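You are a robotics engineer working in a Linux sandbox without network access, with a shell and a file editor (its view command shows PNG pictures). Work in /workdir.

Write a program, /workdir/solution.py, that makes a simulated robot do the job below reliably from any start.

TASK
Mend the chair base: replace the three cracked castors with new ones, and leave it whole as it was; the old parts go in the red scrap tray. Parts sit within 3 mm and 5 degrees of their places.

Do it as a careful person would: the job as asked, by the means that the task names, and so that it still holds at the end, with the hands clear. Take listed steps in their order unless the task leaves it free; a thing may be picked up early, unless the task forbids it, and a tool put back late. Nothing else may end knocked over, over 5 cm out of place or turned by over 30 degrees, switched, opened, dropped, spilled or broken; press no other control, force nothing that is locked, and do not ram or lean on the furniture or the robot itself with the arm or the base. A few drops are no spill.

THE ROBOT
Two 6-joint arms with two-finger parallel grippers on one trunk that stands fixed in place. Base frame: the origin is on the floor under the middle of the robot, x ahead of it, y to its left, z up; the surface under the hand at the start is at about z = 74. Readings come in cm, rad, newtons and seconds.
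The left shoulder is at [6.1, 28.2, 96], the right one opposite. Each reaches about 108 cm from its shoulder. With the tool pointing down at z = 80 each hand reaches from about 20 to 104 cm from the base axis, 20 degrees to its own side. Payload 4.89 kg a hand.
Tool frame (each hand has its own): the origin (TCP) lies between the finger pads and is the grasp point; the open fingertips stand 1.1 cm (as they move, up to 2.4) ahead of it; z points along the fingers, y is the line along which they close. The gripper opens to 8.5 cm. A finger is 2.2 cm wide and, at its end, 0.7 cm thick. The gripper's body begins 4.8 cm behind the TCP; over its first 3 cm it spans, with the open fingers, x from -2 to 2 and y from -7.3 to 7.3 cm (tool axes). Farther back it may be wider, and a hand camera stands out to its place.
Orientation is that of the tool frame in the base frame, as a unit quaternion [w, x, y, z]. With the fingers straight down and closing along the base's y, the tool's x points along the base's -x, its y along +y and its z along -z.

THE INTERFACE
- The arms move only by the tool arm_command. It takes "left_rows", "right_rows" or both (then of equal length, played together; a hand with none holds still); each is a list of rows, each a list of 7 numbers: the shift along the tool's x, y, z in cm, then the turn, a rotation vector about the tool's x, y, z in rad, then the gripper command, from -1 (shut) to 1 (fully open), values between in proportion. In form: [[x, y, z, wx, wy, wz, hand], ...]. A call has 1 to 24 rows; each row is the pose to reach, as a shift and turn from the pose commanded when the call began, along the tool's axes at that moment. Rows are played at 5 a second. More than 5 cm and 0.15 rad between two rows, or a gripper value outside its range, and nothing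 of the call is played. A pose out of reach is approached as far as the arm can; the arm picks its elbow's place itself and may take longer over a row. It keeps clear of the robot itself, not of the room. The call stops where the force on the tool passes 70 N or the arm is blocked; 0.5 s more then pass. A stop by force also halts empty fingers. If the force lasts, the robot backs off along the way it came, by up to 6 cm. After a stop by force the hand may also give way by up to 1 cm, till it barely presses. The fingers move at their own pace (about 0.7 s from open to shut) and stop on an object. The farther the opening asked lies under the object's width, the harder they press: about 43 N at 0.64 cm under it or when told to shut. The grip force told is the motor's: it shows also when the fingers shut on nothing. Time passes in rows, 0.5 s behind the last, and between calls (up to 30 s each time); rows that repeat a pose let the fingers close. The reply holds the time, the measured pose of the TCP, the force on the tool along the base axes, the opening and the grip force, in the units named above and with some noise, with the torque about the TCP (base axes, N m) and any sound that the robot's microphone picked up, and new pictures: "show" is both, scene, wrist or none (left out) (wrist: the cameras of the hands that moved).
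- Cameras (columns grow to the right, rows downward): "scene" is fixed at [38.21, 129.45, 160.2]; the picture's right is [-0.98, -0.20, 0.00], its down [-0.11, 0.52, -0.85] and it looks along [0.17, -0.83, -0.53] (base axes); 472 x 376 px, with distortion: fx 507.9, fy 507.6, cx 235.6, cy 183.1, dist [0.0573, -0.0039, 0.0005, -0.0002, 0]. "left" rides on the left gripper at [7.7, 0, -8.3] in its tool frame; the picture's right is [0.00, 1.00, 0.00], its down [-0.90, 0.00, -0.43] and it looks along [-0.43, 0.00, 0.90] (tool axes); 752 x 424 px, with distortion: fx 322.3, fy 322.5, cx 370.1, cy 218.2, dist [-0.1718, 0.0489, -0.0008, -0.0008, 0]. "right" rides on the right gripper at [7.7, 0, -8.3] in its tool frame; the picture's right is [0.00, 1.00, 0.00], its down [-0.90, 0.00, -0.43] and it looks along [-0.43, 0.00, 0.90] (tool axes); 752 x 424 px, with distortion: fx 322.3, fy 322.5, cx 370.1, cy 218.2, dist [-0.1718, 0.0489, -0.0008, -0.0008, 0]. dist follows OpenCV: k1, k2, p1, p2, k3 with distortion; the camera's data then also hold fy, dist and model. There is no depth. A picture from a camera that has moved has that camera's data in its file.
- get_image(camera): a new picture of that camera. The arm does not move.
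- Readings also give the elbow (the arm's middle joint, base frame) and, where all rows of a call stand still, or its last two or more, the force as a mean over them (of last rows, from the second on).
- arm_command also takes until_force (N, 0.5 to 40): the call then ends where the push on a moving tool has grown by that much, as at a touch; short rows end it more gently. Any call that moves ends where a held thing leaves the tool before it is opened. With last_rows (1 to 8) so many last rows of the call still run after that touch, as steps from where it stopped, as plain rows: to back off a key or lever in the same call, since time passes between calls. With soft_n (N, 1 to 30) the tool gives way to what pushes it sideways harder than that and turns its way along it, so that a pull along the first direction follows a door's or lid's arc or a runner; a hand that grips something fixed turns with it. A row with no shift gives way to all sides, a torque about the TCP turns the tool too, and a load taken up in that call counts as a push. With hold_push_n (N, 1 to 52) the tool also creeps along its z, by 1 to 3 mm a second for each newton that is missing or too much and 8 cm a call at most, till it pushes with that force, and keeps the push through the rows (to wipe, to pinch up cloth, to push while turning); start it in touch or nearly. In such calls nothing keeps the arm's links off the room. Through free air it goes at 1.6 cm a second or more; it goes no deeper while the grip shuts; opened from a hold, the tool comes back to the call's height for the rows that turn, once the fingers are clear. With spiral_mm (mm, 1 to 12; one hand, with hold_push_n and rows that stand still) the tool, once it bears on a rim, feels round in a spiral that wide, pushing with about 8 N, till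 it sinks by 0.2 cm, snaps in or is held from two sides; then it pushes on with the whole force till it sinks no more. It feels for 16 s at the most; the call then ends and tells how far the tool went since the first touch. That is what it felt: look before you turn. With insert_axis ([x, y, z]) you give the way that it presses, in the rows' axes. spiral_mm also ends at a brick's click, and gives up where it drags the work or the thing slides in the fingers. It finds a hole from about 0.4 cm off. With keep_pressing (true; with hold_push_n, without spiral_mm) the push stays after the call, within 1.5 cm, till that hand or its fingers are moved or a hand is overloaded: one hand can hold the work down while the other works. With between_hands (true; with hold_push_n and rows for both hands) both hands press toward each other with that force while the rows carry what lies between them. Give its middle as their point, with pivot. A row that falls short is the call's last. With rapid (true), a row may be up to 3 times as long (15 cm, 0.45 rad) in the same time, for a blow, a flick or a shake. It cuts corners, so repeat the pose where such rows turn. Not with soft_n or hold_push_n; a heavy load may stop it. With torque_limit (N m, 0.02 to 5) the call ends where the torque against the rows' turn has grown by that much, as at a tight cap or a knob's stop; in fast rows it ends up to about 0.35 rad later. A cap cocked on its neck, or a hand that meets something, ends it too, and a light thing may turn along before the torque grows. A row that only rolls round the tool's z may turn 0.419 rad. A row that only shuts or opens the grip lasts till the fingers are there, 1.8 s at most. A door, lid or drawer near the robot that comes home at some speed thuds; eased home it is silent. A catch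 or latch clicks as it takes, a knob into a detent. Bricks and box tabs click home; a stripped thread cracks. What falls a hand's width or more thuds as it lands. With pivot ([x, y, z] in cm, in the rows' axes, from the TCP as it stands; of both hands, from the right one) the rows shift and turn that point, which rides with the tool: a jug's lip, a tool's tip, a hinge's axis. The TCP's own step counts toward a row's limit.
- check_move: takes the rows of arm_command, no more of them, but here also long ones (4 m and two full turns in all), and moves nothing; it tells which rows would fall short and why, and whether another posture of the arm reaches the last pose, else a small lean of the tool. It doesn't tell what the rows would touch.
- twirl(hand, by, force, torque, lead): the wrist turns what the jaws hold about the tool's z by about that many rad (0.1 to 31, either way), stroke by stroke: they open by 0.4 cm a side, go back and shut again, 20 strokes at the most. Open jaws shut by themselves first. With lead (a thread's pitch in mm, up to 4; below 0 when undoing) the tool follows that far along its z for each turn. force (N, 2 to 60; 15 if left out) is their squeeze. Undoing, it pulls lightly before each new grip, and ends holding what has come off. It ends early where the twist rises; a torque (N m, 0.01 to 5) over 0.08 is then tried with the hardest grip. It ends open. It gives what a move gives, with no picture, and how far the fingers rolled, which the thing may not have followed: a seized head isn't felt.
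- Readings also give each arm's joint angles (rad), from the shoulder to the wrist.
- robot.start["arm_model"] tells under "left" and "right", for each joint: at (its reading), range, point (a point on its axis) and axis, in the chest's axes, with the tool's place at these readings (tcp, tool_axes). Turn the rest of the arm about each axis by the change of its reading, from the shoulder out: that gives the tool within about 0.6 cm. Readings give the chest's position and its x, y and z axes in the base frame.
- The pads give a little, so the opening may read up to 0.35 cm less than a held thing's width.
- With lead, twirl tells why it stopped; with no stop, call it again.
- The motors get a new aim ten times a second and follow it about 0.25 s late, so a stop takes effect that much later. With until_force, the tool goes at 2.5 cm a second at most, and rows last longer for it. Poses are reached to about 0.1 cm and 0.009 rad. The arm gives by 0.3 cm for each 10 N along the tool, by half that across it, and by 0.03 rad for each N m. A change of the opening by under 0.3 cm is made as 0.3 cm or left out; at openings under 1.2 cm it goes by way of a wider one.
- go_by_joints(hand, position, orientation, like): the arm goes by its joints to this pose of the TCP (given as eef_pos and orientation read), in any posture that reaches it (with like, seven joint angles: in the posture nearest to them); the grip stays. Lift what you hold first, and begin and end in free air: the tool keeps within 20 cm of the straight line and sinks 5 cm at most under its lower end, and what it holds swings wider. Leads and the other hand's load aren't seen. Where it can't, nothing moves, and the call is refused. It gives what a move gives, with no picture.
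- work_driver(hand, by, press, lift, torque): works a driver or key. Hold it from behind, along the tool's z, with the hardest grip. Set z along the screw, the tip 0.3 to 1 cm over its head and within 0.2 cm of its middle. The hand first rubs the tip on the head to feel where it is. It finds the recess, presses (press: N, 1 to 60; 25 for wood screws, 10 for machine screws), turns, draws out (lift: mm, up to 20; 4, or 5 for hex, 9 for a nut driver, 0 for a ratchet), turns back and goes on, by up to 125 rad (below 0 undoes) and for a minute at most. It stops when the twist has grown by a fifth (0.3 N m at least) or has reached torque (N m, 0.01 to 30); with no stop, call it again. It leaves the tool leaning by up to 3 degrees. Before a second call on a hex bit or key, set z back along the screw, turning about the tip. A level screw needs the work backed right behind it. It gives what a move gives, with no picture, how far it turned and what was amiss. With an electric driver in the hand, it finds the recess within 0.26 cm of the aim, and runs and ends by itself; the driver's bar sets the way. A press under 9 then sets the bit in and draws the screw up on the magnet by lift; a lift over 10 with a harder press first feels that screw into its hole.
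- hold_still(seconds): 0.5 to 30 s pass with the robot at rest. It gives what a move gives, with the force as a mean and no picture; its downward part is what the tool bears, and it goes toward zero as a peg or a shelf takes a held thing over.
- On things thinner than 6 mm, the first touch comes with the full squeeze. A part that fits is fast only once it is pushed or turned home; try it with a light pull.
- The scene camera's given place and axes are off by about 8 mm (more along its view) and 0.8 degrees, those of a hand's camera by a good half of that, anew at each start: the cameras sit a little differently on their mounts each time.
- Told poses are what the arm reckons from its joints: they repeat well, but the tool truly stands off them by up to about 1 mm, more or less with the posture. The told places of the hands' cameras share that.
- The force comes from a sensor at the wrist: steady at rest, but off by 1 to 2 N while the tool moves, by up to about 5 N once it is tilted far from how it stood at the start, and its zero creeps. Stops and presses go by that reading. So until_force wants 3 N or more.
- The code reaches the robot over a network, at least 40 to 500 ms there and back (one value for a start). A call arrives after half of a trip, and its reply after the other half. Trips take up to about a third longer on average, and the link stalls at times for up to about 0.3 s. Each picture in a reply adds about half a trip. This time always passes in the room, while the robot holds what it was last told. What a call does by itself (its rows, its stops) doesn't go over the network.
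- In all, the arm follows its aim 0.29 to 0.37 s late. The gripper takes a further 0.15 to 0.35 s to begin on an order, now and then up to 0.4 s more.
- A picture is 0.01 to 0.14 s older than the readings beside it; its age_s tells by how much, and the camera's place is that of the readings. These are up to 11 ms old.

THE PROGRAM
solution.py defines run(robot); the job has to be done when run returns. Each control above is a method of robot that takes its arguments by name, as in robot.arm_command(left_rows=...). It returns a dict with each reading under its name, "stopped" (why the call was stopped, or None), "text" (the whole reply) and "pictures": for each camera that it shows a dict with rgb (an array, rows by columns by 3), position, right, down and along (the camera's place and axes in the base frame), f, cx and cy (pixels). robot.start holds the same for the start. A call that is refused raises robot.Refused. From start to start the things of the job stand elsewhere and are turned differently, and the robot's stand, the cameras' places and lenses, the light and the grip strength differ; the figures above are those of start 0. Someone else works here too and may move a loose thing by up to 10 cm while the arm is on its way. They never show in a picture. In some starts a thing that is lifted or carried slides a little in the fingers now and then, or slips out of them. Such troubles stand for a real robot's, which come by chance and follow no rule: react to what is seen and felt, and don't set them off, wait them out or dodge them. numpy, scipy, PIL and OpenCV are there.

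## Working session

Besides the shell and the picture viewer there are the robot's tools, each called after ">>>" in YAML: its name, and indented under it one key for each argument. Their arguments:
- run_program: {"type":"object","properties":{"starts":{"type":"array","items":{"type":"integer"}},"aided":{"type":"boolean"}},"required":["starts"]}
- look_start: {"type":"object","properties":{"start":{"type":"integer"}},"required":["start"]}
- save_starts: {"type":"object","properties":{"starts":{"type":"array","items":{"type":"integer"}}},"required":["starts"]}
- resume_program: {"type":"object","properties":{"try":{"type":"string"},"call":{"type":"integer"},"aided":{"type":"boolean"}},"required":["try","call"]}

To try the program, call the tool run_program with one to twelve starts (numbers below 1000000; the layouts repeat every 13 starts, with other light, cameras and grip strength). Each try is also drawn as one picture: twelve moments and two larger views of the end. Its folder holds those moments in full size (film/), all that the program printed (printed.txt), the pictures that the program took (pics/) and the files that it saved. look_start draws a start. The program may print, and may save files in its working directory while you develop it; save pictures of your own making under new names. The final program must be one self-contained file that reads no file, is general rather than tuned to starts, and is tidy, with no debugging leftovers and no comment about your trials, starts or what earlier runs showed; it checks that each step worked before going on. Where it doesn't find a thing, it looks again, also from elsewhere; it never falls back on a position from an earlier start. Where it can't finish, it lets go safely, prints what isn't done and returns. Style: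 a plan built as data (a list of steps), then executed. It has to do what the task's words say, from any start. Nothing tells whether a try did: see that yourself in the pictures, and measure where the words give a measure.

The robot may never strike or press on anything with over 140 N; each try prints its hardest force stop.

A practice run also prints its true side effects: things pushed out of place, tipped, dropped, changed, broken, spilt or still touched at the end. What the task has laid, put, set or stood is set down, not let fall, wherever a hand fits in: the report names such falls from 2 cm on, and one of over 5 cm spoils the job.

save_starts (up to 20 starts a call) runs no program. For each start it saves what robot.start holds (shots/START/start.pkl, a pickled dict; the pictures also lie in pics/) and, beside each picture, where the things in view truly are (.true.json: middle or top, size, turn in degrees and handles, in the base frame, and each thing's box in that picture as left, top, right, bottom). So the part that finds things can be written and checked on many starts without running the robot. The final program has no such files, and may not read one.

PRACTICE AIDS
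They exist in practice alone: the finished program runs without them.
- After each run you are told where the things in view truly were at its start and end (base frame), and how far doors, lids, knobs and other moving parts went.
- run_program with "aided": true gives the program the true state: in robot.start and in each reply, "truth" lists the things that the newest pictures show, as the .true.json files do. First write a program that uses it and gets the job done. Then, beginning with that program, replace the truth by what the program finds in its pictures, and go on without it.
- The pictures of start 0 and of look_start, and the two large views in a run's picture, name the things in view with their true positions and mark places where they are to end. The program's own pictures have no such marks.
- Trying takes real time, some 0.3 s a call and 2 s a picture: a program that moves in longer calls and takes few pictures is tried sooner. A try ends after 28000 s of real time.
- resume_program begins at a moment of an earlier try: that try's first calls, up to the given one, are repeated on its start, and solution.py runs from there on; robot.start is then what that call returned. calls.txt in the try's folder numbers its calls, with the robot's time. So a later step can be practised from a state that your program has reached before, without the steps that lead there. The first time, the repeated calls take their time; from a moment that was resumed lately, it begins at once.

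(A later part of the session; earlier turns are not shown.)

View /workdir/m_scene.png

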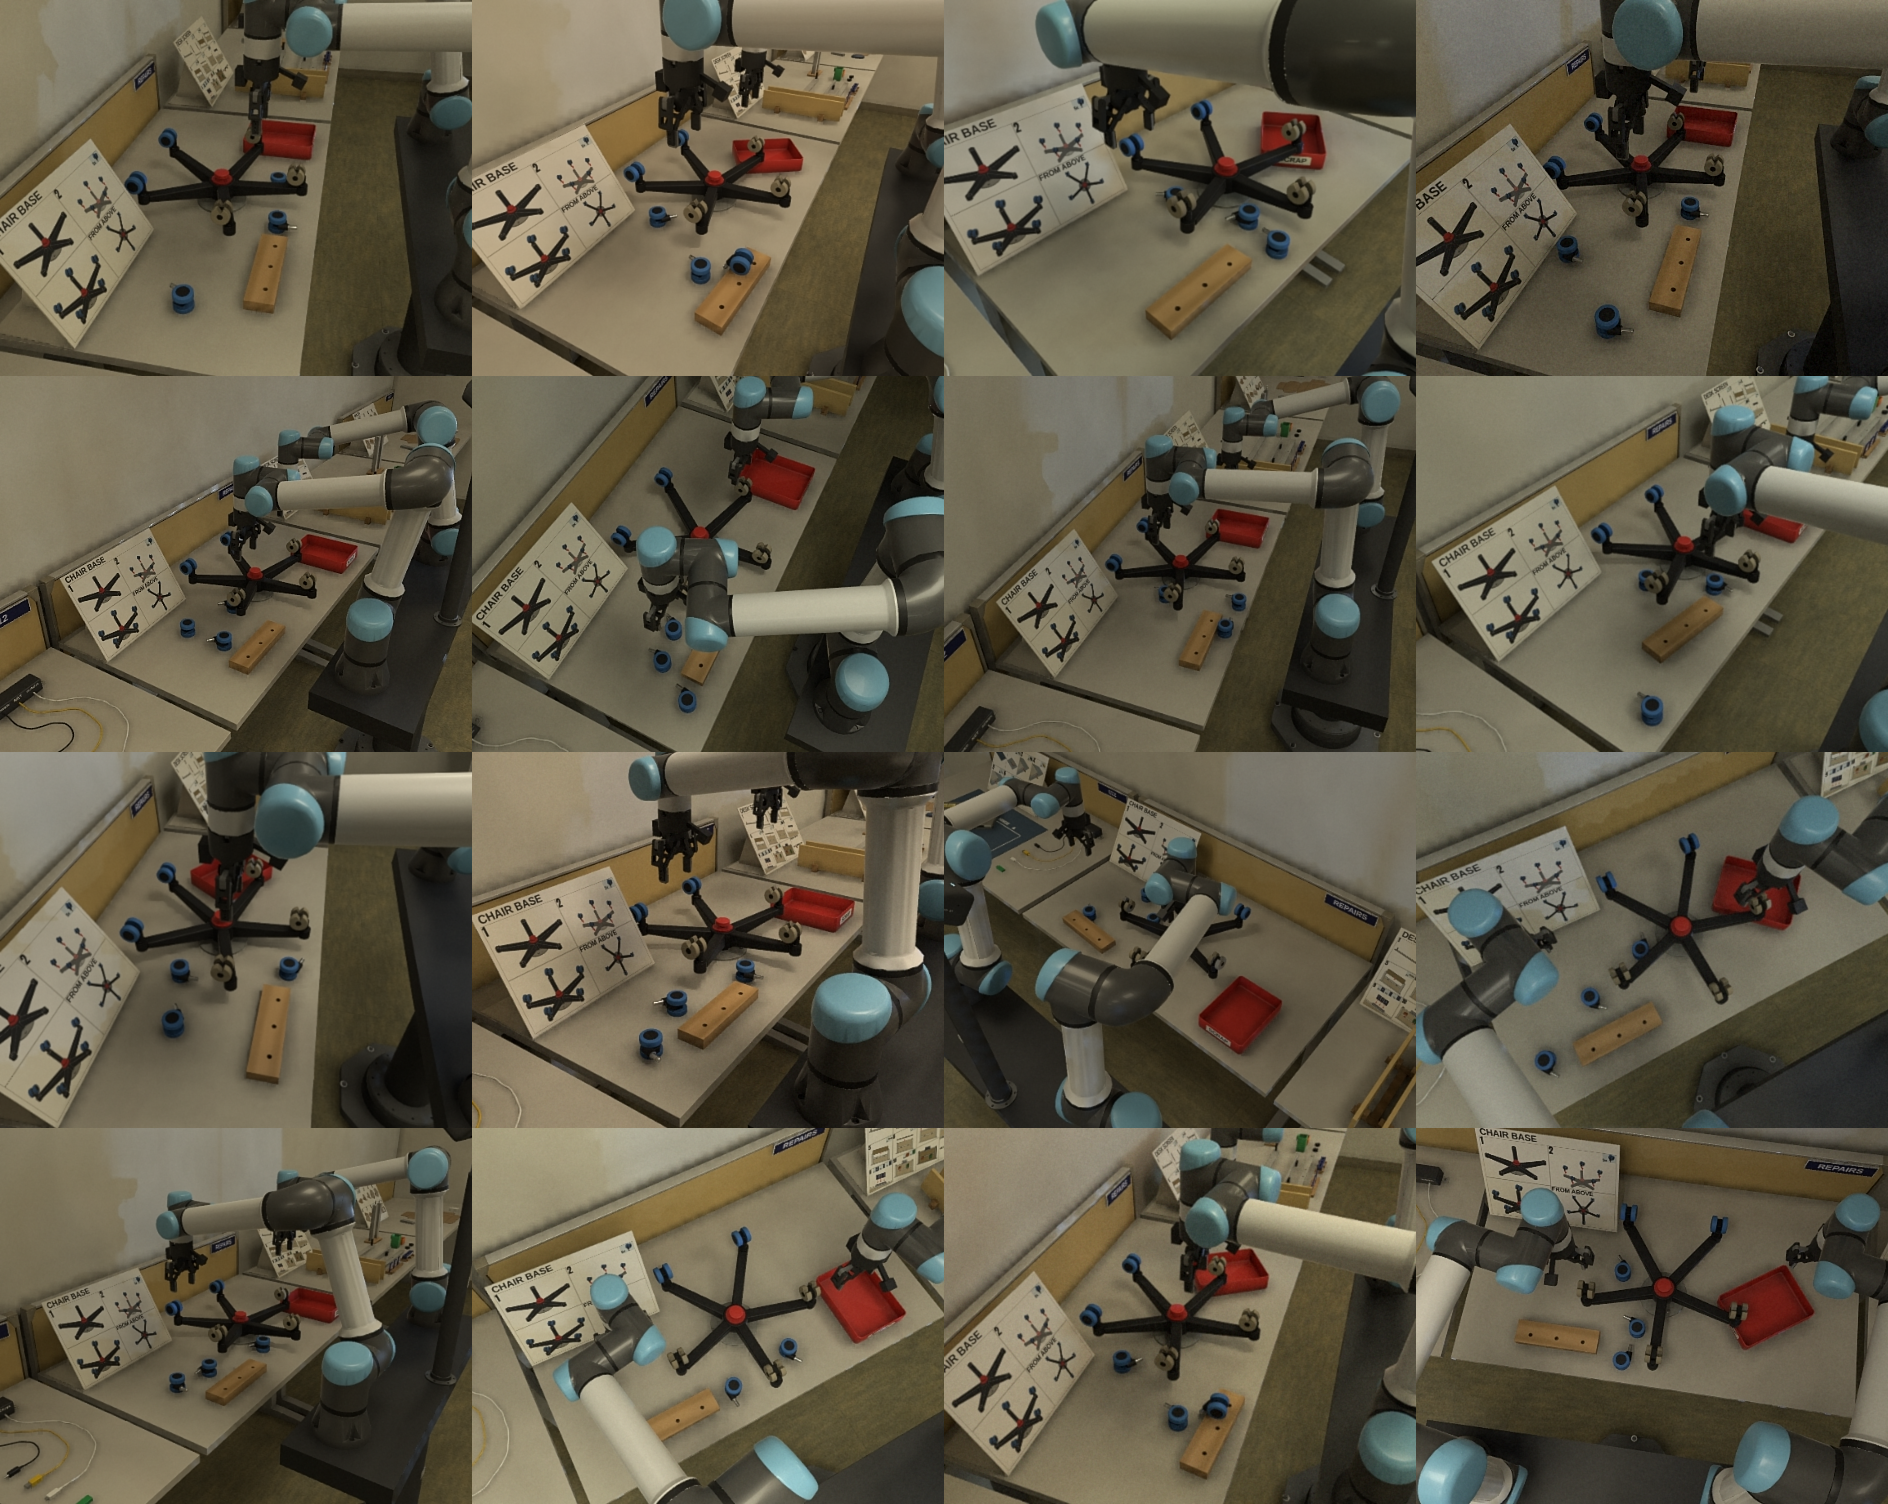

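View /workdir/m_w.png

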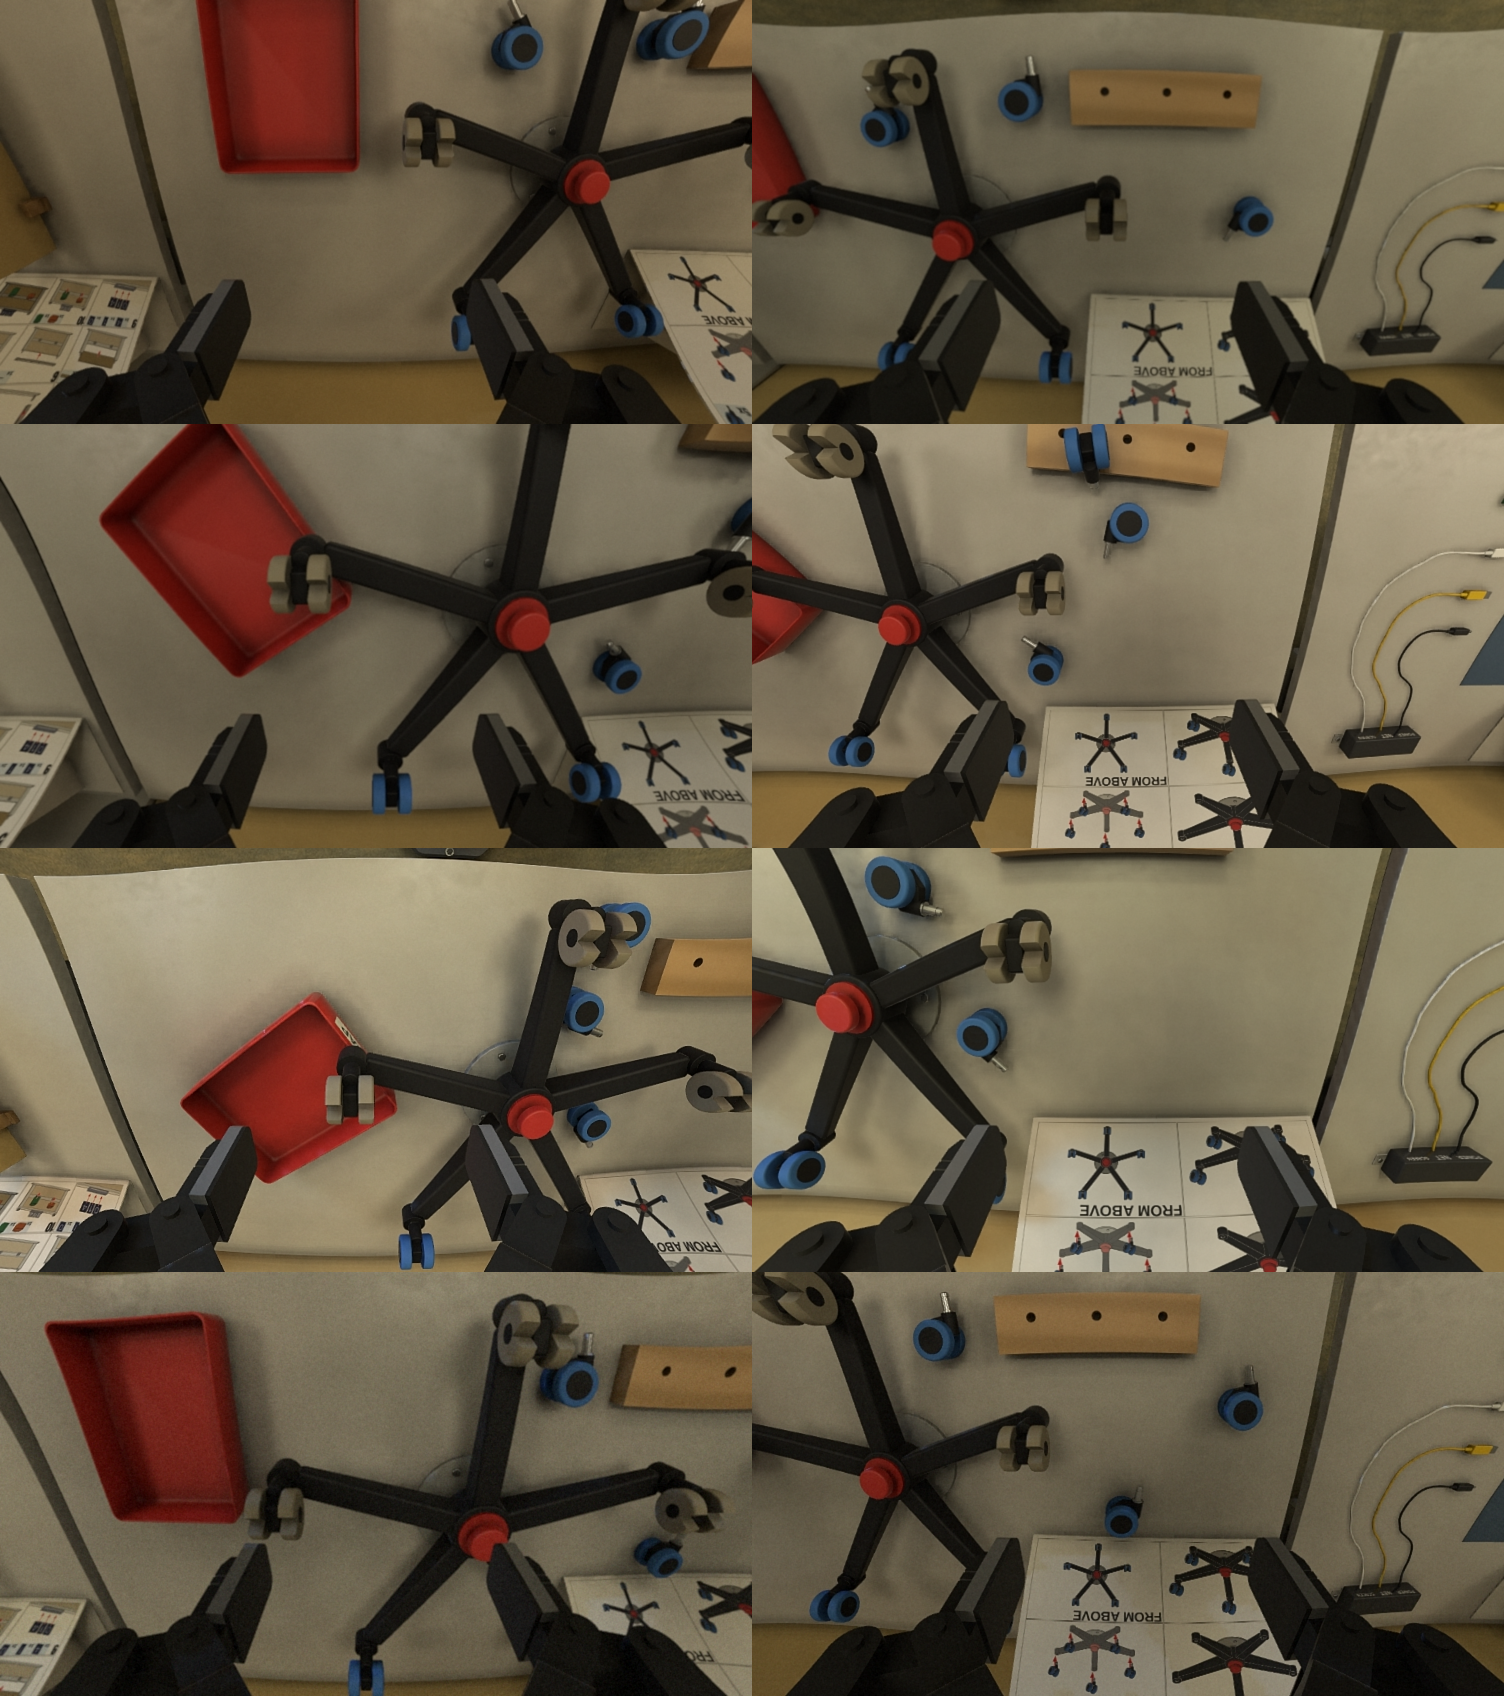

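```bash
cd /workdir; mkdir -p dev; cat > dev/xlib.py <<'E'
import numpy as np, pickle, os
from scipy.spatial.transform import Rotation as Rot
DOWN=np.array([[-1.,0,0],[0,1,0],[0,0,-1]])
def rot(axis,deg): 
    a=np.array(axis,float); return Rot.from_rotvec(a/np.linalg.norm(a)*np.radians(deg)).as_matrix()
def Rz(d): return rot([0,0,1],d)
def Ry(d): return rot([0,1,0],d)
def Rx(d): return rot([1,0,0],d)
class X:
    def __init__(s,robot):
        s.r=robot; s.last=robot.start; s.g={h:(1 if robot.start[h+'_grip_force']<5 else -1) for h in('left','right')}; s.n=0
    def pose(s,h):
        q=s.last[h+'_orientation']
        return np.array(s.last[h+'_eef_pos'],float),Rot.from_quat([q[1],q[2],q[3],q[0]]).as_matrix()
    def rep(s,h,tag=''):
        l=s.last
        print(tag,h,'t',l['t'],l[h+'_eef_pos'],l[h+'_orientation'],'F',l[h+'_force'],'T',l[h+'_wrist_torque'],'w',l[h+'_grip_width'],l[h+'_grip_force'],'stop',l['stopped'],[ (k,l[k]) for k in l if k not in s.r.start and k!='truth'])
    def move(s,h,p=None,R=None,g=None,step=4,astep=.13,hold=0,**kw):
        p0,R0=s.pose(h)
        p=p0 if p is None else np.array(p,float); R=R0 if R is None else R
        if g is not None: s.g[h]=g
        while True:
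            p0,R0=s.pose(h)
            d=R0.T@(p-p0); w=Rot.from_matrix(R0.T@R).as_rotvec()
            n=max(1,int(np.ceil(max(np.linalg.norm(d)/step,np.linalg.norm(w)/astep))))
            rows=[[*(d*min(i,n)/n),*(w*min(i,n)/n),s.g[h]] for i in range(1,n+1+hold)][:24]
            s.last=s.r.arm_command(**{h+'_rows':[[float(v) for v in r] for r in rows]},**kw)
            if n<=24 or s.last['stopped']: break
        if s.last['stopped']: s.rep(h,'STOP')
        return s.last
    def still(s,h,n=4,g=None,**kw):
        if g is not None: s.g[h]=g
        s.last=s.r.arm_command(**{h+'_rows':[[0,0,0,0,0,0,s.g[h]]]*n},**kw)
        return s.last
    def snap(s,cam,tag):
        r=s.r.get_image(camera=cam)
        pickle.dump(dict(pic=r['pictures'][cam],cam=cam,read={k:v for k,v in s.last.items() if k not in('pictures','left','right','scene')},truth=r.get('truth'),keys=list(r)),open(f'snap_{s.n:03d}_{tag}.pkl','wb'))
        s.n+=1
        return r
    def look(s,h,target,R,dist,tag):
        along=R@np.array([-.43,0,.903]); cam=np.array(target)-along*dist
        s.move(h,cam-R@np.array([7.7,0,-8.3]),R)
        return s.snap(h,tag)
def truth(r,name='castor'):
    for t in r.get('truth',[]):
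        if name in t['name']: print('    ',t['name'],t.get('centre'),t.get('yaw'),t.get('tilt'),t.get('foot_top_z'))
E
cat > dev/e1.py <<'E'
def run(robot):
    x=X(robot)
    print(robot.start.keys(), os.getcwd())
    c=np.array([69.1,48.8,76.3])
    x.look('left',c,Ry(25.5)@DOWN,20,'lying')
    x.look('left',c,Rz(-36)@DOWN,18,'lying')
    x.look('left',c,Rz(-36)@Ry(-40)@DOWN,17,'lying')
    x.look('left',c,Rz(-80)@Ry(-40)@DOWN,19,'lying')
    x.look('left',c,Rz(-126)@Ry(-40)@DOWN,17,'lying')
    x.look('left',c,Rz(-126)@Ry(-10)@DOWN,18,'lying')
    x.move('left',[60,45,100],Rz(-90)@DOWN)
    c=np.array([63.7,27.4,84.3])
    x.look('left',c,Rz(-90)@Ry(-64)@DOWN,18,'old')
    x.look('left',c,Rz(-45)@Ry(-60)@DOWN,19,'old')
    x.look('left',c,Rz(0)@Ry(-60)@DOWN,18,'old')
    x.look('left',c,Rz(0)@Ry(-20)@DOWN,22,'old')
    x.look('left',c,Ry(25.5)@DOWN,22,'old')
    x.move('left',[63.9,27.4,93],DOWN); x.snap('left','above')
    x.move('left',[63.9,27.4,86],DOWN,step=1,until_force=10); x.rep('left','down'); x.snap('left','at')
    x.still('left',5,-1); x.rep('left','grip'); print(x.last['text']); truth(x.snap('left','grip'))
    for i in range(14):
        x.last=robot.arm_command(left_rows=[[0,0,-.25,0,0,0,-1]]*3); x.rep('left','pull')
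    print(x.last['text'])
    truth(x.snap('left','pulled'))
    x.move('left',[63.9,27.4,92],DOWN)
    truth(x.snap('left','pulled'))
    x.move('left',[60,45,100],DOWN)
    c=np.array([62,27.4,82])
    x.move('right',[50,0,105],Rz(45)@DOWN)
    x.look('right',c,Rz(45)@Ry(-20)@DOWN,20,'socket')
    x.look('right',c,Rz(45)@Ry(10)@DOWN,18,'socket')
    x.move('right',[50,-20,105],DOWN)
    x.move('left',[63.9,27.4,92],DOWN)
    x.move('left',[63.9,27.4,89],DOWN)
    for i in range(18):
        x.last=robot.arm_command(left_rows=[[0,0,.25,0,0,0,-1]]*3); x.rep('left','push')
        if abs(x.last['left_force'][2])>50: break
    truth(x.snap('left','pushed'))
    x.still('left',5,1)
    x.move('left',[63.9,27.4,98],DOWN)
    truth(x.snap('left','end'))
E
cat dev/xlib.py dev/e1.py > solution.py
```

```text
(no output)
```

>>> run_program:
  starts: [0]
  aided: true

```text
start 0: the program ran to its end; ended at 124 s after 77 calls; force stops 0; side effects: none; picture: runs/002_start0/film.png
truly, at the start (base frame, cm): blue castor middle [69.1, 48.8, 76.3], turned -36.0 degrees; blue castor middle [49.5, 16.0, 76.3], turned 172.0 degrees; blue castor middle [90.1, -8.9, 84.3], turned -90.0 degrees; blue castor middle [90.1, 18.9, 84.3], turned -90.0 degrees; blue castor middle [52.3, -5.6, 76.3], turned -162.0 degrees; cracked castor middle [47.4, 5.0, 84.3], turned -90.0 degrees; cracked castor middle [63.7, -17.4, 84.3], turned -90.0 degrees; cracked castor middle [63.7, 27.4, 84.3], turned -90.0 degrees; scrap tray top [57.0, -33.5, 74.4], turned -90.0 degrees; red scrap tray middle [57.0, -33.5, 76.7], turned -90.0 degrees; castor block middle [50.8, 35.0, 75.4], turned -90.0 degrees
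truly, at the end (base frame, cm): blue castor middle [69.1, 48.8, 76.3], turned -36.0 degrees; blue castor middle [49.5, 16.0, 76.3], turned 172.0 degrees; blue castor middle [90.1, -8.9, 84.3], turned -90.0 degrees; blue castor middle [90.1, 18.9, 84.3], turned -90.0 degrees; blue castor middle [52.3, -5.6, 76.3], turned -162.0 degrees; cracked castor middle [47.4, 5.0, 84.3], turned -90.0 degrees; cracked castor middle [63.7, -17.4, 84.3], turned -90.0 degrees; cracked castor middle [63.7, 27.4, 84.3], turned -90.0 degrees; scrap tray top [57.0, -33.5, 74.4], turned -90.0 degrees; castor block middle [50.8, 35.0, 75.4], turned -90.0 degrees; red scrap tray middle [57.0, -33.5, 76.7], turned -90.0 degrees; chair base leaflet middle [94.8, 44.4, 87.3], turned -93.0 degrees
 [2.967, -2.967])]
push left t 110.5 [63.93, 27.4, 86.09] [-0.002, 0.001, 1.0, 0.0] F [-0.1, 0.5, 10.8] T [0.01, 0.11, 0.0] w 4.68 41.7 stop None [('left_mean force', [-0.01, 0.53, 10.65]), ('right_mean force', [-0.06, 0.11, 0.01]), ("left joints allow a turn about the tool's z of", [2.967, -2.967])]
push left t 112.2 [63.93, 27.4, 86.08] [-0.003, 0.002, 1.0, 0.0] F [-0.5, 0.7, 15.1] T [0.04, 0.22, -0.02] w 4.68 41.4 stop None [('left_mean force', [-0.44, 0.87, 15.16]), ('right_mean force', [-0.1, 0.13, -0.08]), ("left joints allow a turn about the tool's z of", [2.967, -2.967])]
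push left t 113.8 [63.9, 27.42, 86.0] [0.0, 0.001, 1.0, 0.0] F [-3.8, 3.0, 20.0] T [-0.09, 0.0, -0.03] w 4.68 41.3 stop None [('left_mean force', [-4.4, 2.73, 20.76]), ('right_mean force', [0.12, 0.1, -0.07]), ("left joints allow a turn about the tool's z of", [2.967, -2.967]), ('heard', 'snap')]
push left t 115.3 [63.9, 27.42, 86.0] [0.0, 0.001, 1.0, 0.0] F [-6.7, 1.5, 27.1] T [-0.04, 0.39, -0.03] w 4.68 41.1 stop None [('left_mean force', [-7.5, 1.52, 27.1]), ('right_mean force', [0.16, 0.09, -0.03]), ("left joints allow a turn about the tool's z of", [2.967, -2.967])]
push left t 117.0 [63.9, 27.42, 85.99] [0.0, 0.001, 1.0, 0.0] F [-9.1, 1.6, 31.1] T [-0.06, -0.08, 0.0] w 4.68 41.5 stop None [('left_mean force', [-8.64, 1.7, 31.83]), ('right_mean force', [0.14, 0.04, -0.04]), ("left joints allow a turn about the tool's z of", [2.967, -2.967])]
     blue castor [69.1, 48.8, 76.3] -36.0 90 [74.0, 78.7]
     blue castor [49.5, 16.0, 76.3] 172.0 90 [74.0, 78.7]
     blue castor [90.1, -8.9, 84.3] -90.0 0 [80.3, 88.3]
     blue castor [90.1, 18.9, 84.3] -90.0 0 [80.3, 88.3]
     blue castor [52.3, -5.6, 76.3] -162.0 90 [74.0, 78.7]
     cracked castor [47.4, 5.0, 84.3] -90.0 0 [80.3, 88.3]
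     cracked castor [63.7, -17.4, 84.3] -90.0 0 [80.3, 88.3]
     cracked castor [63.7, 27.4, 84.3] -90.0 0 [80.3, 88.3]
     castor block [50.8, 35.0, 75.4] -90.0 0 [74.0, 76.8]
     blue castor [69.1, 48.8, 76.3] -36.0 90 [74.0, 78.7]
     blue castor [49.5, 16.0, 76.3] 172.0 90 [74.0, 78.7]
     blue castor [90.1, -8.9, 84.3] -90.0 0 [80.3, 88.3]
     blue castor [90.1, 18.9, 84.3] -90.0 0 [80.3, 88.3]
     blue castor [52.3, -5.6, 76.3] -162.0 90 [74.0, 78.7]
     cracked castor [47.4, 5.0, 84.3] -90.0 0 [80.3, 88.3]
     cracked castor [63.7, -17.4, 84.3] -90.0 0 [80.3, 88.3]
     cracked castor [63.7, 27.4, 84.3] -90.0 0 [80.3, 88.3]
     castor block [50.8, 35.0, 75.4] -90.0 0 [74.0, 76.8]
```

```bash
cd /workdir; ls runs/002_start0 runs/002_start0/*/ | head -120; sed -e "s/, ('right_mean force[^)]*)//; s/, (\"left joints[^)]*)//" runs/002_start0/printed.txt | grep -v 'blue castor' | cut -c1-260; head -20 runs/002_start0/calls.txt
```

```text
runs/002_start0:
calls.txt
film
film.png
pics
printed.txt
snap_000_lying.pkl
snap_001_lying.pkl
snap_002_lying.pkl
snap_003_lying.pkl
snap_004_lying.pkl
snap_005_lying.pkl
snap_006_old.pkl
snap_007_old.pkl
snap_008_old.pkl
snap_009_old.pkl
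snap_010_old.pkl
snap_011_above.pkl
snap_012_at.pkl
snap_013_grip.pkl
snap_014_pulled.pkl
snap_015_pulled.pkl
snap_016_socket.pkl
snap_017_socket.pkl
snap_018_pushed.pkl
snap_019_end.pkl
solution.py

runs/002_start0/film/:
00_0s.png
01_11s.png
02_22s.png
03_34s.png
04_47s.png
05_60s.png
06_67s.png
07_78s.png
08_91s.png
09_104s.png
10_117s.png
11_124s.png

runs/002_start0/pics/:
000_left.json
000_left.png
000_right.json
000_right.png
000_scene.json
000_scene.png
002_left.json
002_left.png
005_left.json
005_left.png
007_left.json
007_left.png
010_left.json
010_left.png
012_left.json
012_left.png
015_left.json
015_left.png
019_left.json
019_left.png
021_left.json
021_left.png
024_left.json
024_left.png
026_left.json
026_left.png
029_left.json
029_left.png
031_left.json
031_left.png
034_left.json
034_left.png
036_left.json
036_left.png
055_left.json
055_left.png
057_left.json
057_left.png
063_right.json
063_right.png
065_right.json
065_right.png
093_left.json
093_left.png
096_left.json
096_left.png
dict_keys(['stopped', 'text', 't', 'left_eef_pos', 'left_orientation', 'left_force', 'left_wrist_torque', 'left_grip_width', 'left_grip_force', 'left_joint angles', 'left_elbow', 'right_eef_pos', 'right_orientation', 'right_force', 'right_wrist_torque', 'right
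down left t 41.2 [63.88, 27.43, 86.0] [0.003, 0.001, 1.0, 0.0] F [-1.0, 0.3, 0.2] T [-0.04, -0.15, 0.0] w 8.53 0.1 stop None [("left joints allow a turn about the tool's z of", [2.967, -2.967])]
grip left t 44.8 [63.88, 27.43, 86.01] [0.002, 0.001, 1.0, 0.0] F [-1.2, 0.3, 0.4] T [-0.05, -0.16, 0.01] w 4.68 41.4 stop None [('left_mean force', [-1.13, 0.26, 0.3])]
t: 44.8
left_eef_pos: [63.88, 27.43, 86.01]
left_orientation: [0.002, 0.001, 1.0, 0.0]
left_force: [-1.2, 0.3, 0.4]
left_mean force: [-1.13, 0.26, 0.3]
left_wrist_torque: [-0.05, -0.16, 0.01]
left_grip_width: 4.68
left_grip_force: 41.4
left_joint angles: [0.021, 0.424, 0.0, 1.824, 2.251, 1.571, 0.019]
left_elbow: [23.51, 40.9, 134.71]
right_eef_pos: [64.91, -23.94, 109.87]
right_orientation: [0.0, -0.001, 1.0, 0.0]
right_force: [0.3, -0.2, 0.1]
right_mean force: [0.15, -0.16, -0.04]
right_wrist_torque: [0.03, 0.05, 0.0]
right_grip_width: 8.53
right_grip_force: 0.0
right_joint angles: [0.079, 0.264, 0.0, 1.384, 1.648, 1.571, 0.077]
right_elbow: [16.99, -40.4, 137.01]
left joints allow a turn about the tool's z of: [2.967, -2.967]
chest position: [0.0, 0.0, 96.01]
chest axes: [[1.0, 0.0, 0.0], [0.0, 1.0, 0.0], [0.0, 0.0, 1.0]]
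     cracked castor [47.4, 5.0, 84.3] -90.0 0 [80.3, 88.3]
     cracked castor [63.7, -17.4, 84.3] -90.0 0 [80.3, 88.3]
     cracked castor [63.7, 27.4, 84.3] -90.0 0 [80.3, 88.3]
     castor block [50.8, 35.0, 75.4] -90.0 0 [74.0, 76.8]
pull left t 47.0 [63.88, 27.43, 86.01] [0.002, 0.001, 1.0, 0.0] F [-1.0, 0.2, -5.6] T [-0.04, -0.18, 0.02] w 4.68 41.2 stop None [('left_mean force', [-0.58, 0.17, -5.16])]
pull left t 48.6 [63.88, 27.43, 86.01] [0.002, 0.001, 1.0, 0.0] F [-1.1, -0.2, -14.8] T [-0.04, -0.19, 0.02] w 4.68 40.6 stop None [('left_mean force', [-0.59, -0.15, -13.69])]
pull left t 50.2 [63.9, 27.43, 86.72] [0.003, 0.001, 1.0, 0.0] F [0.7, 0.4, -0.8] T [-0.06, 0.09, -0.02] w 4.68 40.9 stop None [('left_mean force', [-1.04, 0.18, -4.2]), ('heard', 'pop')]
pull left t 51.9 [63.86, 27.43, 86.95] [0.003, 0.001, 1.0, 0.0] F [-0.2, -0.1, -0.8] T [0.02, -0.04, -0.01] w 4.68 41.3 stop None [('left_mean force', [-0.18, -0.04, -1.0])]
pull left t 53.6 [63.87, 27.43, 87.23] [0.003, 0.001, 1.0, 0.0] F [-0.1, 0.0, -1.6] T [0.01, -0.01, -0.02] w 4.68 41.6 stop None [('left_mean force', [-0.08, 0.14, -1.48])]
pull left t 55.2 [63.87, 27.44, 87.42] [0.003, 0.001, 1.0, 0.0] F [-0.6, -0.2, -0.8] T [0.02, -0.08, -0.01] w 4.68 41.1 stop None [('left_mean force', [-0.4, 0.05, -1.08])]
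pull left t 56.8 [63.86, 27.43, 87.68] [0.003, 0.001, 1.0, 0.0] F [0.2, 0.5, -1.6] T [-0.07, 0.03, -0.02] w 4.68 41.5 stop None [('left_mean force', [0.31, 0.5, -1.32])]
pull left t 58.4 [63.89, 27.42, 87.96] [0.003, 0.001, 1.0, 0.0] F [-0.4, 0.8, -1.1] T [-0.11, -0.06, -0.02] w 4.68 41.2 stop None [('left_mean force', [-0.12, 0.89, -1.2])]
pull left t 60.0 [63.88, 27.42, 88.21] [0.003, 0.001, 1.0, 0.0] F [0.0, 0.4, -1.5] T [-0.05, 0.0, -0.02] w 4.68 41.4 stop None [('left_mean force', [-0.16, 0.45, -1.39])]
pull left t 61.6 [63.89, 27.43, 88.49] [0.003, 0.001, 1.0, 0.0] F [-0.1, 0.2, -1.2] T [-0.03, -0.01, -0.02] w 4.68 41.2 stop None [('left_mean force', [-0.1, -0.03, -1.1])]
pull left t 63.3 [63.89, 27.43, 88.73] [0.003, 0.001, 1.0, 0.0] F [0.1, 0.4, -0.8] T [-0.06, 0.02, -0.01] w 4.68 41.6 stop None [('left_mean force', [-0.11, 0.17, -0.96])]
pull left t 64.9 [63.9, 27.43, 89.0] [0.003, 0.001, 1.0, 0.0] F [0.4, 0.0, -1.5] T [0.0, 0.05, -0.02] w 4.68 40.8 stop None [('left_mean force', [0.21, 0.1, -1.28])]
pull left t 66.6 [63.9, 27.43, 89.24] [0.003, 0.001, 1.0, 0.0] F [-0.1, -0.2, -1.7] T [0.03, -0.02, -0.02] w 4.68 41.5 stop None [('left_mean force', [0.07, -0.13, -1.66])]
pull left t 68.2 [63.89, 27.44, 89.51] [0.003, 0.001, 1.0, 0.0] F [0.4, 0.4, -1.6] T [-0.06, 0.04, -0.01] w 4.68 41.4 stop None [('left_mean force', [0.13, 0.21, -1.61])]
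t: 68.2
left_eef_pos: [63.89, 27.44, 89.51]
left_orientation: [0.003, 0.001, 1.0, 0.0]
left_force: [0.4, 0.4, -1.6]
left_mean force: [0.13, 0.21, -1.61]
left_wrist_torque: [-0.06, 0.04, -0.01]
left_grip_width: 4.68
left_grip_force: 41.4
left_joint angles: [0.019, 0.375, 0.0, 1.789, 2.168, 1.571, 0.017]
left_elbow: [21.5, 41.01, 135.62]
right_eef_pos: [64.91, -23.94, 109.87]
right_orientation: [0.0, -0.001, 1.0, 0.0]
right_force: [0.0, -0.3, 0.0]
right_mean force: [0.07, -0.29, 0.07]
right_wrist_torque: [0.05, 0.01, 0.0]
right_grip_width: 8.53
right_grip_force: 0.0
right_joint angles: [0.079, 0.264, 0.0, 1.384, 1.648, 1.571, 0.077]
right_elbow: [16.99, -40.4, 137.01]
left joints allow a turn about the tool's z of: [2.967, -2.967]
chest position: [0.0, 0.0, 96.01]
chest axes: [[1.0, 0.0, 0.0], [0.0, 1.0, 0.0], [0.0, 0.0, 1.0]]
     cracked castor [47.4, 5.0, 84.3] -90.0 0 [80.3, 88.3]
     cracked castor [63.7, -17.4, 84.3] -90.0 0 [80.3, 88.3]
     cracked castor [63.7, 27.5, 87.8] -90.0 0 [83.8, 91.8]
     castor block [50.8, 35.0, 75.4] -90.0 0 [74.0, 76.8]
     cracked castor [47.4, 5.0, 84.3] -90.0 0 [80.3, 88.3]
     cracked castor [63.7, -17.4, 84.3] -90.0 0 [80.3, 88.3]
     cracked castor [63.7, 27.4, 90.3] -90.0 1 [86.3, 94.3]
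     castor block [50.8, 35.0, 75.4] -90.0 0 [74.0, 76.8]
push left t 89.5 [63.9, 27.39, 88.8] [-0.002, 0.001, 1.0, 0.0] F [0.7, -0.3, -1.0] T [0.04, 0.09, 0.0] w 4.68 41.5 stop None [('left_mean force', [0.65, -0.23, -1.09])]
push left t 91.2 [63.88, 27.37, 88.58] [-0.002, 0.001, 1.0, 0.0] F [0.2, 0.1, -0.8] T [-0.02, 0.02, 0.0] w 4.68 41.2 stop None [('left_mean force', [0.46, 0.18, -0.83])]
push left t 92.8 [63.9, 27.38, 88.35] [-0.002, 0.001, 1.0, 0.0] F [0.1, 0.1, -0.5] T [-0.02, 0.01, 0.0] w 4.68 41.4 stop None [('left_mean force', [0.24, 0.07, -0.65])]
push left t 94.4 [63.9, 27.4, 88.08] [-0.002, 0.001, 1.0, 0.0] F [0.0, -0.3, -0.8] T [0.05, 0.0, 0.0] w 4.68 41.8 stop None [('left_mean force', [-0.07, -0.13, -0.91])]
push left t 96.0 [63.91, 27.4, 87.85] [-0.002, 0.002, 1.0, 0.001] F [0.1, 0.6, -0.4] T [0.05, -0.09, -0.01] w 4.68 41.4 stop None [('left_mean force', [0.25, 0.26, -0.38])]
push left t 97.5 [63.91, 27.41, 87.55] [-0.002, 0.001, 1.0, 0.0] F [-0.4, 0.3, -0.5] T [-0.02, -0.09, 0.0] w 4.68 41.5 stop None [('left_mean force', [-0.27, 0.49, -0.71])]
push left t 99.2 [63.92, 27.39, 87.35] [-0.002, 0.001, 1.0, 0.0] F [-0.5, -0.6, -0.4] T [0.09, -0.07, 0.0] w 4.68 41.5 stop None [('left_mean force', [-0.54, -0.38, -0.65])]
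push left t 100.9 [63.92, 27.41, 87.1] [-0.002, 0.001, 1.0, 0.0] F [-0.6, 0.2, -0.3] T [-0.04, -0.1, 0.01] w 4.68 41.4 stop None [('left_mean force', [-0.49, 0.03, -0.2])]
push left t 102.5 [63.93, 27.42, 86.87] [-0.002, 0.001, 1.0, 0.0] F [-0.6, -0.1, -0.4] T [0.01, -0.08, 0.0] w 4.68 41.6 stop None [('left_mean force', [-0.68, -0.3, -0.47])]
push left t 104.1 [63.91, 27.42, 86.57] [0.0, 0.001, 1.0, 0.0] F [2.8, -0.5, -0.3] T [0.15, -0.12, 0.0] w 4.68 40.9 stop None [('left_mean force', [2.06, -0.39, -0.2])]
push left t 105.7 [63.9, 27.42, 86.32] [-0.001, 0.001, 1.0, 0.0] F [1.1, -0.2, -0.2] T [0.06, -0.02, 0.0] w 4.68 41.1 stop None [('left_mean force', [1.04, -0.23, -0.32])]
push left t 107.3 [63.9, 27.42, 86.13] [-0.002, 0.001, 1.0, 0.0] F [0.1, 0.1, -0.2] T [0.0, -0.03, -0.01] w 4.68 41.4 stop None [('left_mean force', [0.04, 0.06, -0.04])]
push left t 108.9 [63.93, 27.42, 86.1] [-0.002, 0.001, 1.0, 0.0] F [-0.5, -0.1, 6.2] T [0.01, 0.04, -0.01] w 4.68 40.5 stop None [('left_mean force', [-0.81, 0.1, 6.24])]
push left t 110.5 [63.93, 27.4, 86.09] [-0.002, 0.001, 1.0, 0.0] F [-0.1, 0.5, 10.8] T [0.01, 0.11, 0.0] w 4.68 41.7 stop None [('left_mean force', [-0.01, 0.53, 10.65])]
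push left t 112.2 [63.93, 27.4, 86.08] [-0.003, 0.002, 1.0, 0.0] F [-0.5, 0.7, 15.1] T [0.04, 0.22, -0.02] w 4.68 41.4 stop None [('left_mean force', [-0.44, 0.87, 15.16])]
push left t 113.8 [63.9, 27.42, 86.0] [0.0, 0.001, 1.0, 0.0] F [-3.8, 3.0, 20.0] T [-0.09, 0.0, -0.03] w 4.68 41.3 stop None [('left_mean force', [-4.4, 2.73, 20.76]), ('heard', 'snap')]
push left t 115.3 [63.9, 27.42, 86.0] [0.0, 0.001, 1.0, 0.0] F [-6.7, 1.5, 27.1] T [-0.04, 0.39, -0.03] w 4.68 41.1 stop None [('left_mean force', [-7.5, 1.52, 27.1])]
push left t 117.0 [63.9, 27.42, 85.99] [0.0, 0.001, 1.0, 0.0] F [-9.1, 1.6, 31.1] T [-0.06, -0.08, 0.0] w 4.68 41.5 stop None [('left_mean force', [-8.64, 1.7, 31.83])]
     cracked castor [47.4, 5.0, 84.3] -90.0 0 [80.3, 88.3]
     cracked castor [63.7, -17.4, 84.3] -90.0 0 [80.3, 88.3]
     cracked castor [63.7, 27.4, 84.3] -90.0 0 [80.3, 88.3]
     castor block [50.8, 35.0, 75.4] -90.0 0 [74.0, 76.8]
     cracked castor [47.4, 5.0, 84.3] -90.0 0 [80.3, 88.3]
     cracked castor [63.7, -17.4, 84.3] -90.0 0 [80.3, 88.3]
     cracked castor [63.7, 27.4, 84.3] -90.0 0 [80.3, 88.3]
     castor block [50.8, 35.0, 75.4] -90.0 0 [74.0, 76.8]
1 2.8 s arm_command
2 3.3 s get_image
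3 5.7 s arm_command
4 6.1 s get_image
5 8.5 s arm_command
6 9.0 s get_image
7 11.4 s arm_command
8 11.8 s get_image
9 14.4 s arm_command
10 14.8 s get_image
11 17.0 s arm_command
12 17.4 s get_image
13 19.6 s arm_command
14 22.3 s arm_command
15 22.7 s get_image
16 25.4 s arm_command
17 25.9 s get_image
18 28.5 s arm_command
19 28.9 s get_image
20 31.2 s arm_command
```

```bash
cd /workdir; cat > dev/mont.py <<'E'
import sys,pickle,glob
from PIL import Image
def load(f):
    return Image.fromarray(pickle.load(open(f,'rb'))['pic']['rgb']) if f.endswith('pkl') else Image.open(f)
out=sys.argv[1]; fs=sys.argv[2:]
ims=[load(f) for f in fs]
w,h=ims[0].size
W=Image.new('RGB',(2*w,h*((len(ims)+1)//2)))
for i,im in enumerate(ims): W.paste(im,((i%2)*w,(i//2)*h))
W.save(out)
E
python3 dev/mont.py a.png runs/002_start0/snap_00[0-5]*; python3 dev/mont.py b.png runs/002_start0/snap_00[6-9]* runs/002_start0/snap_01[03567]*
```

```text
(no output)
```

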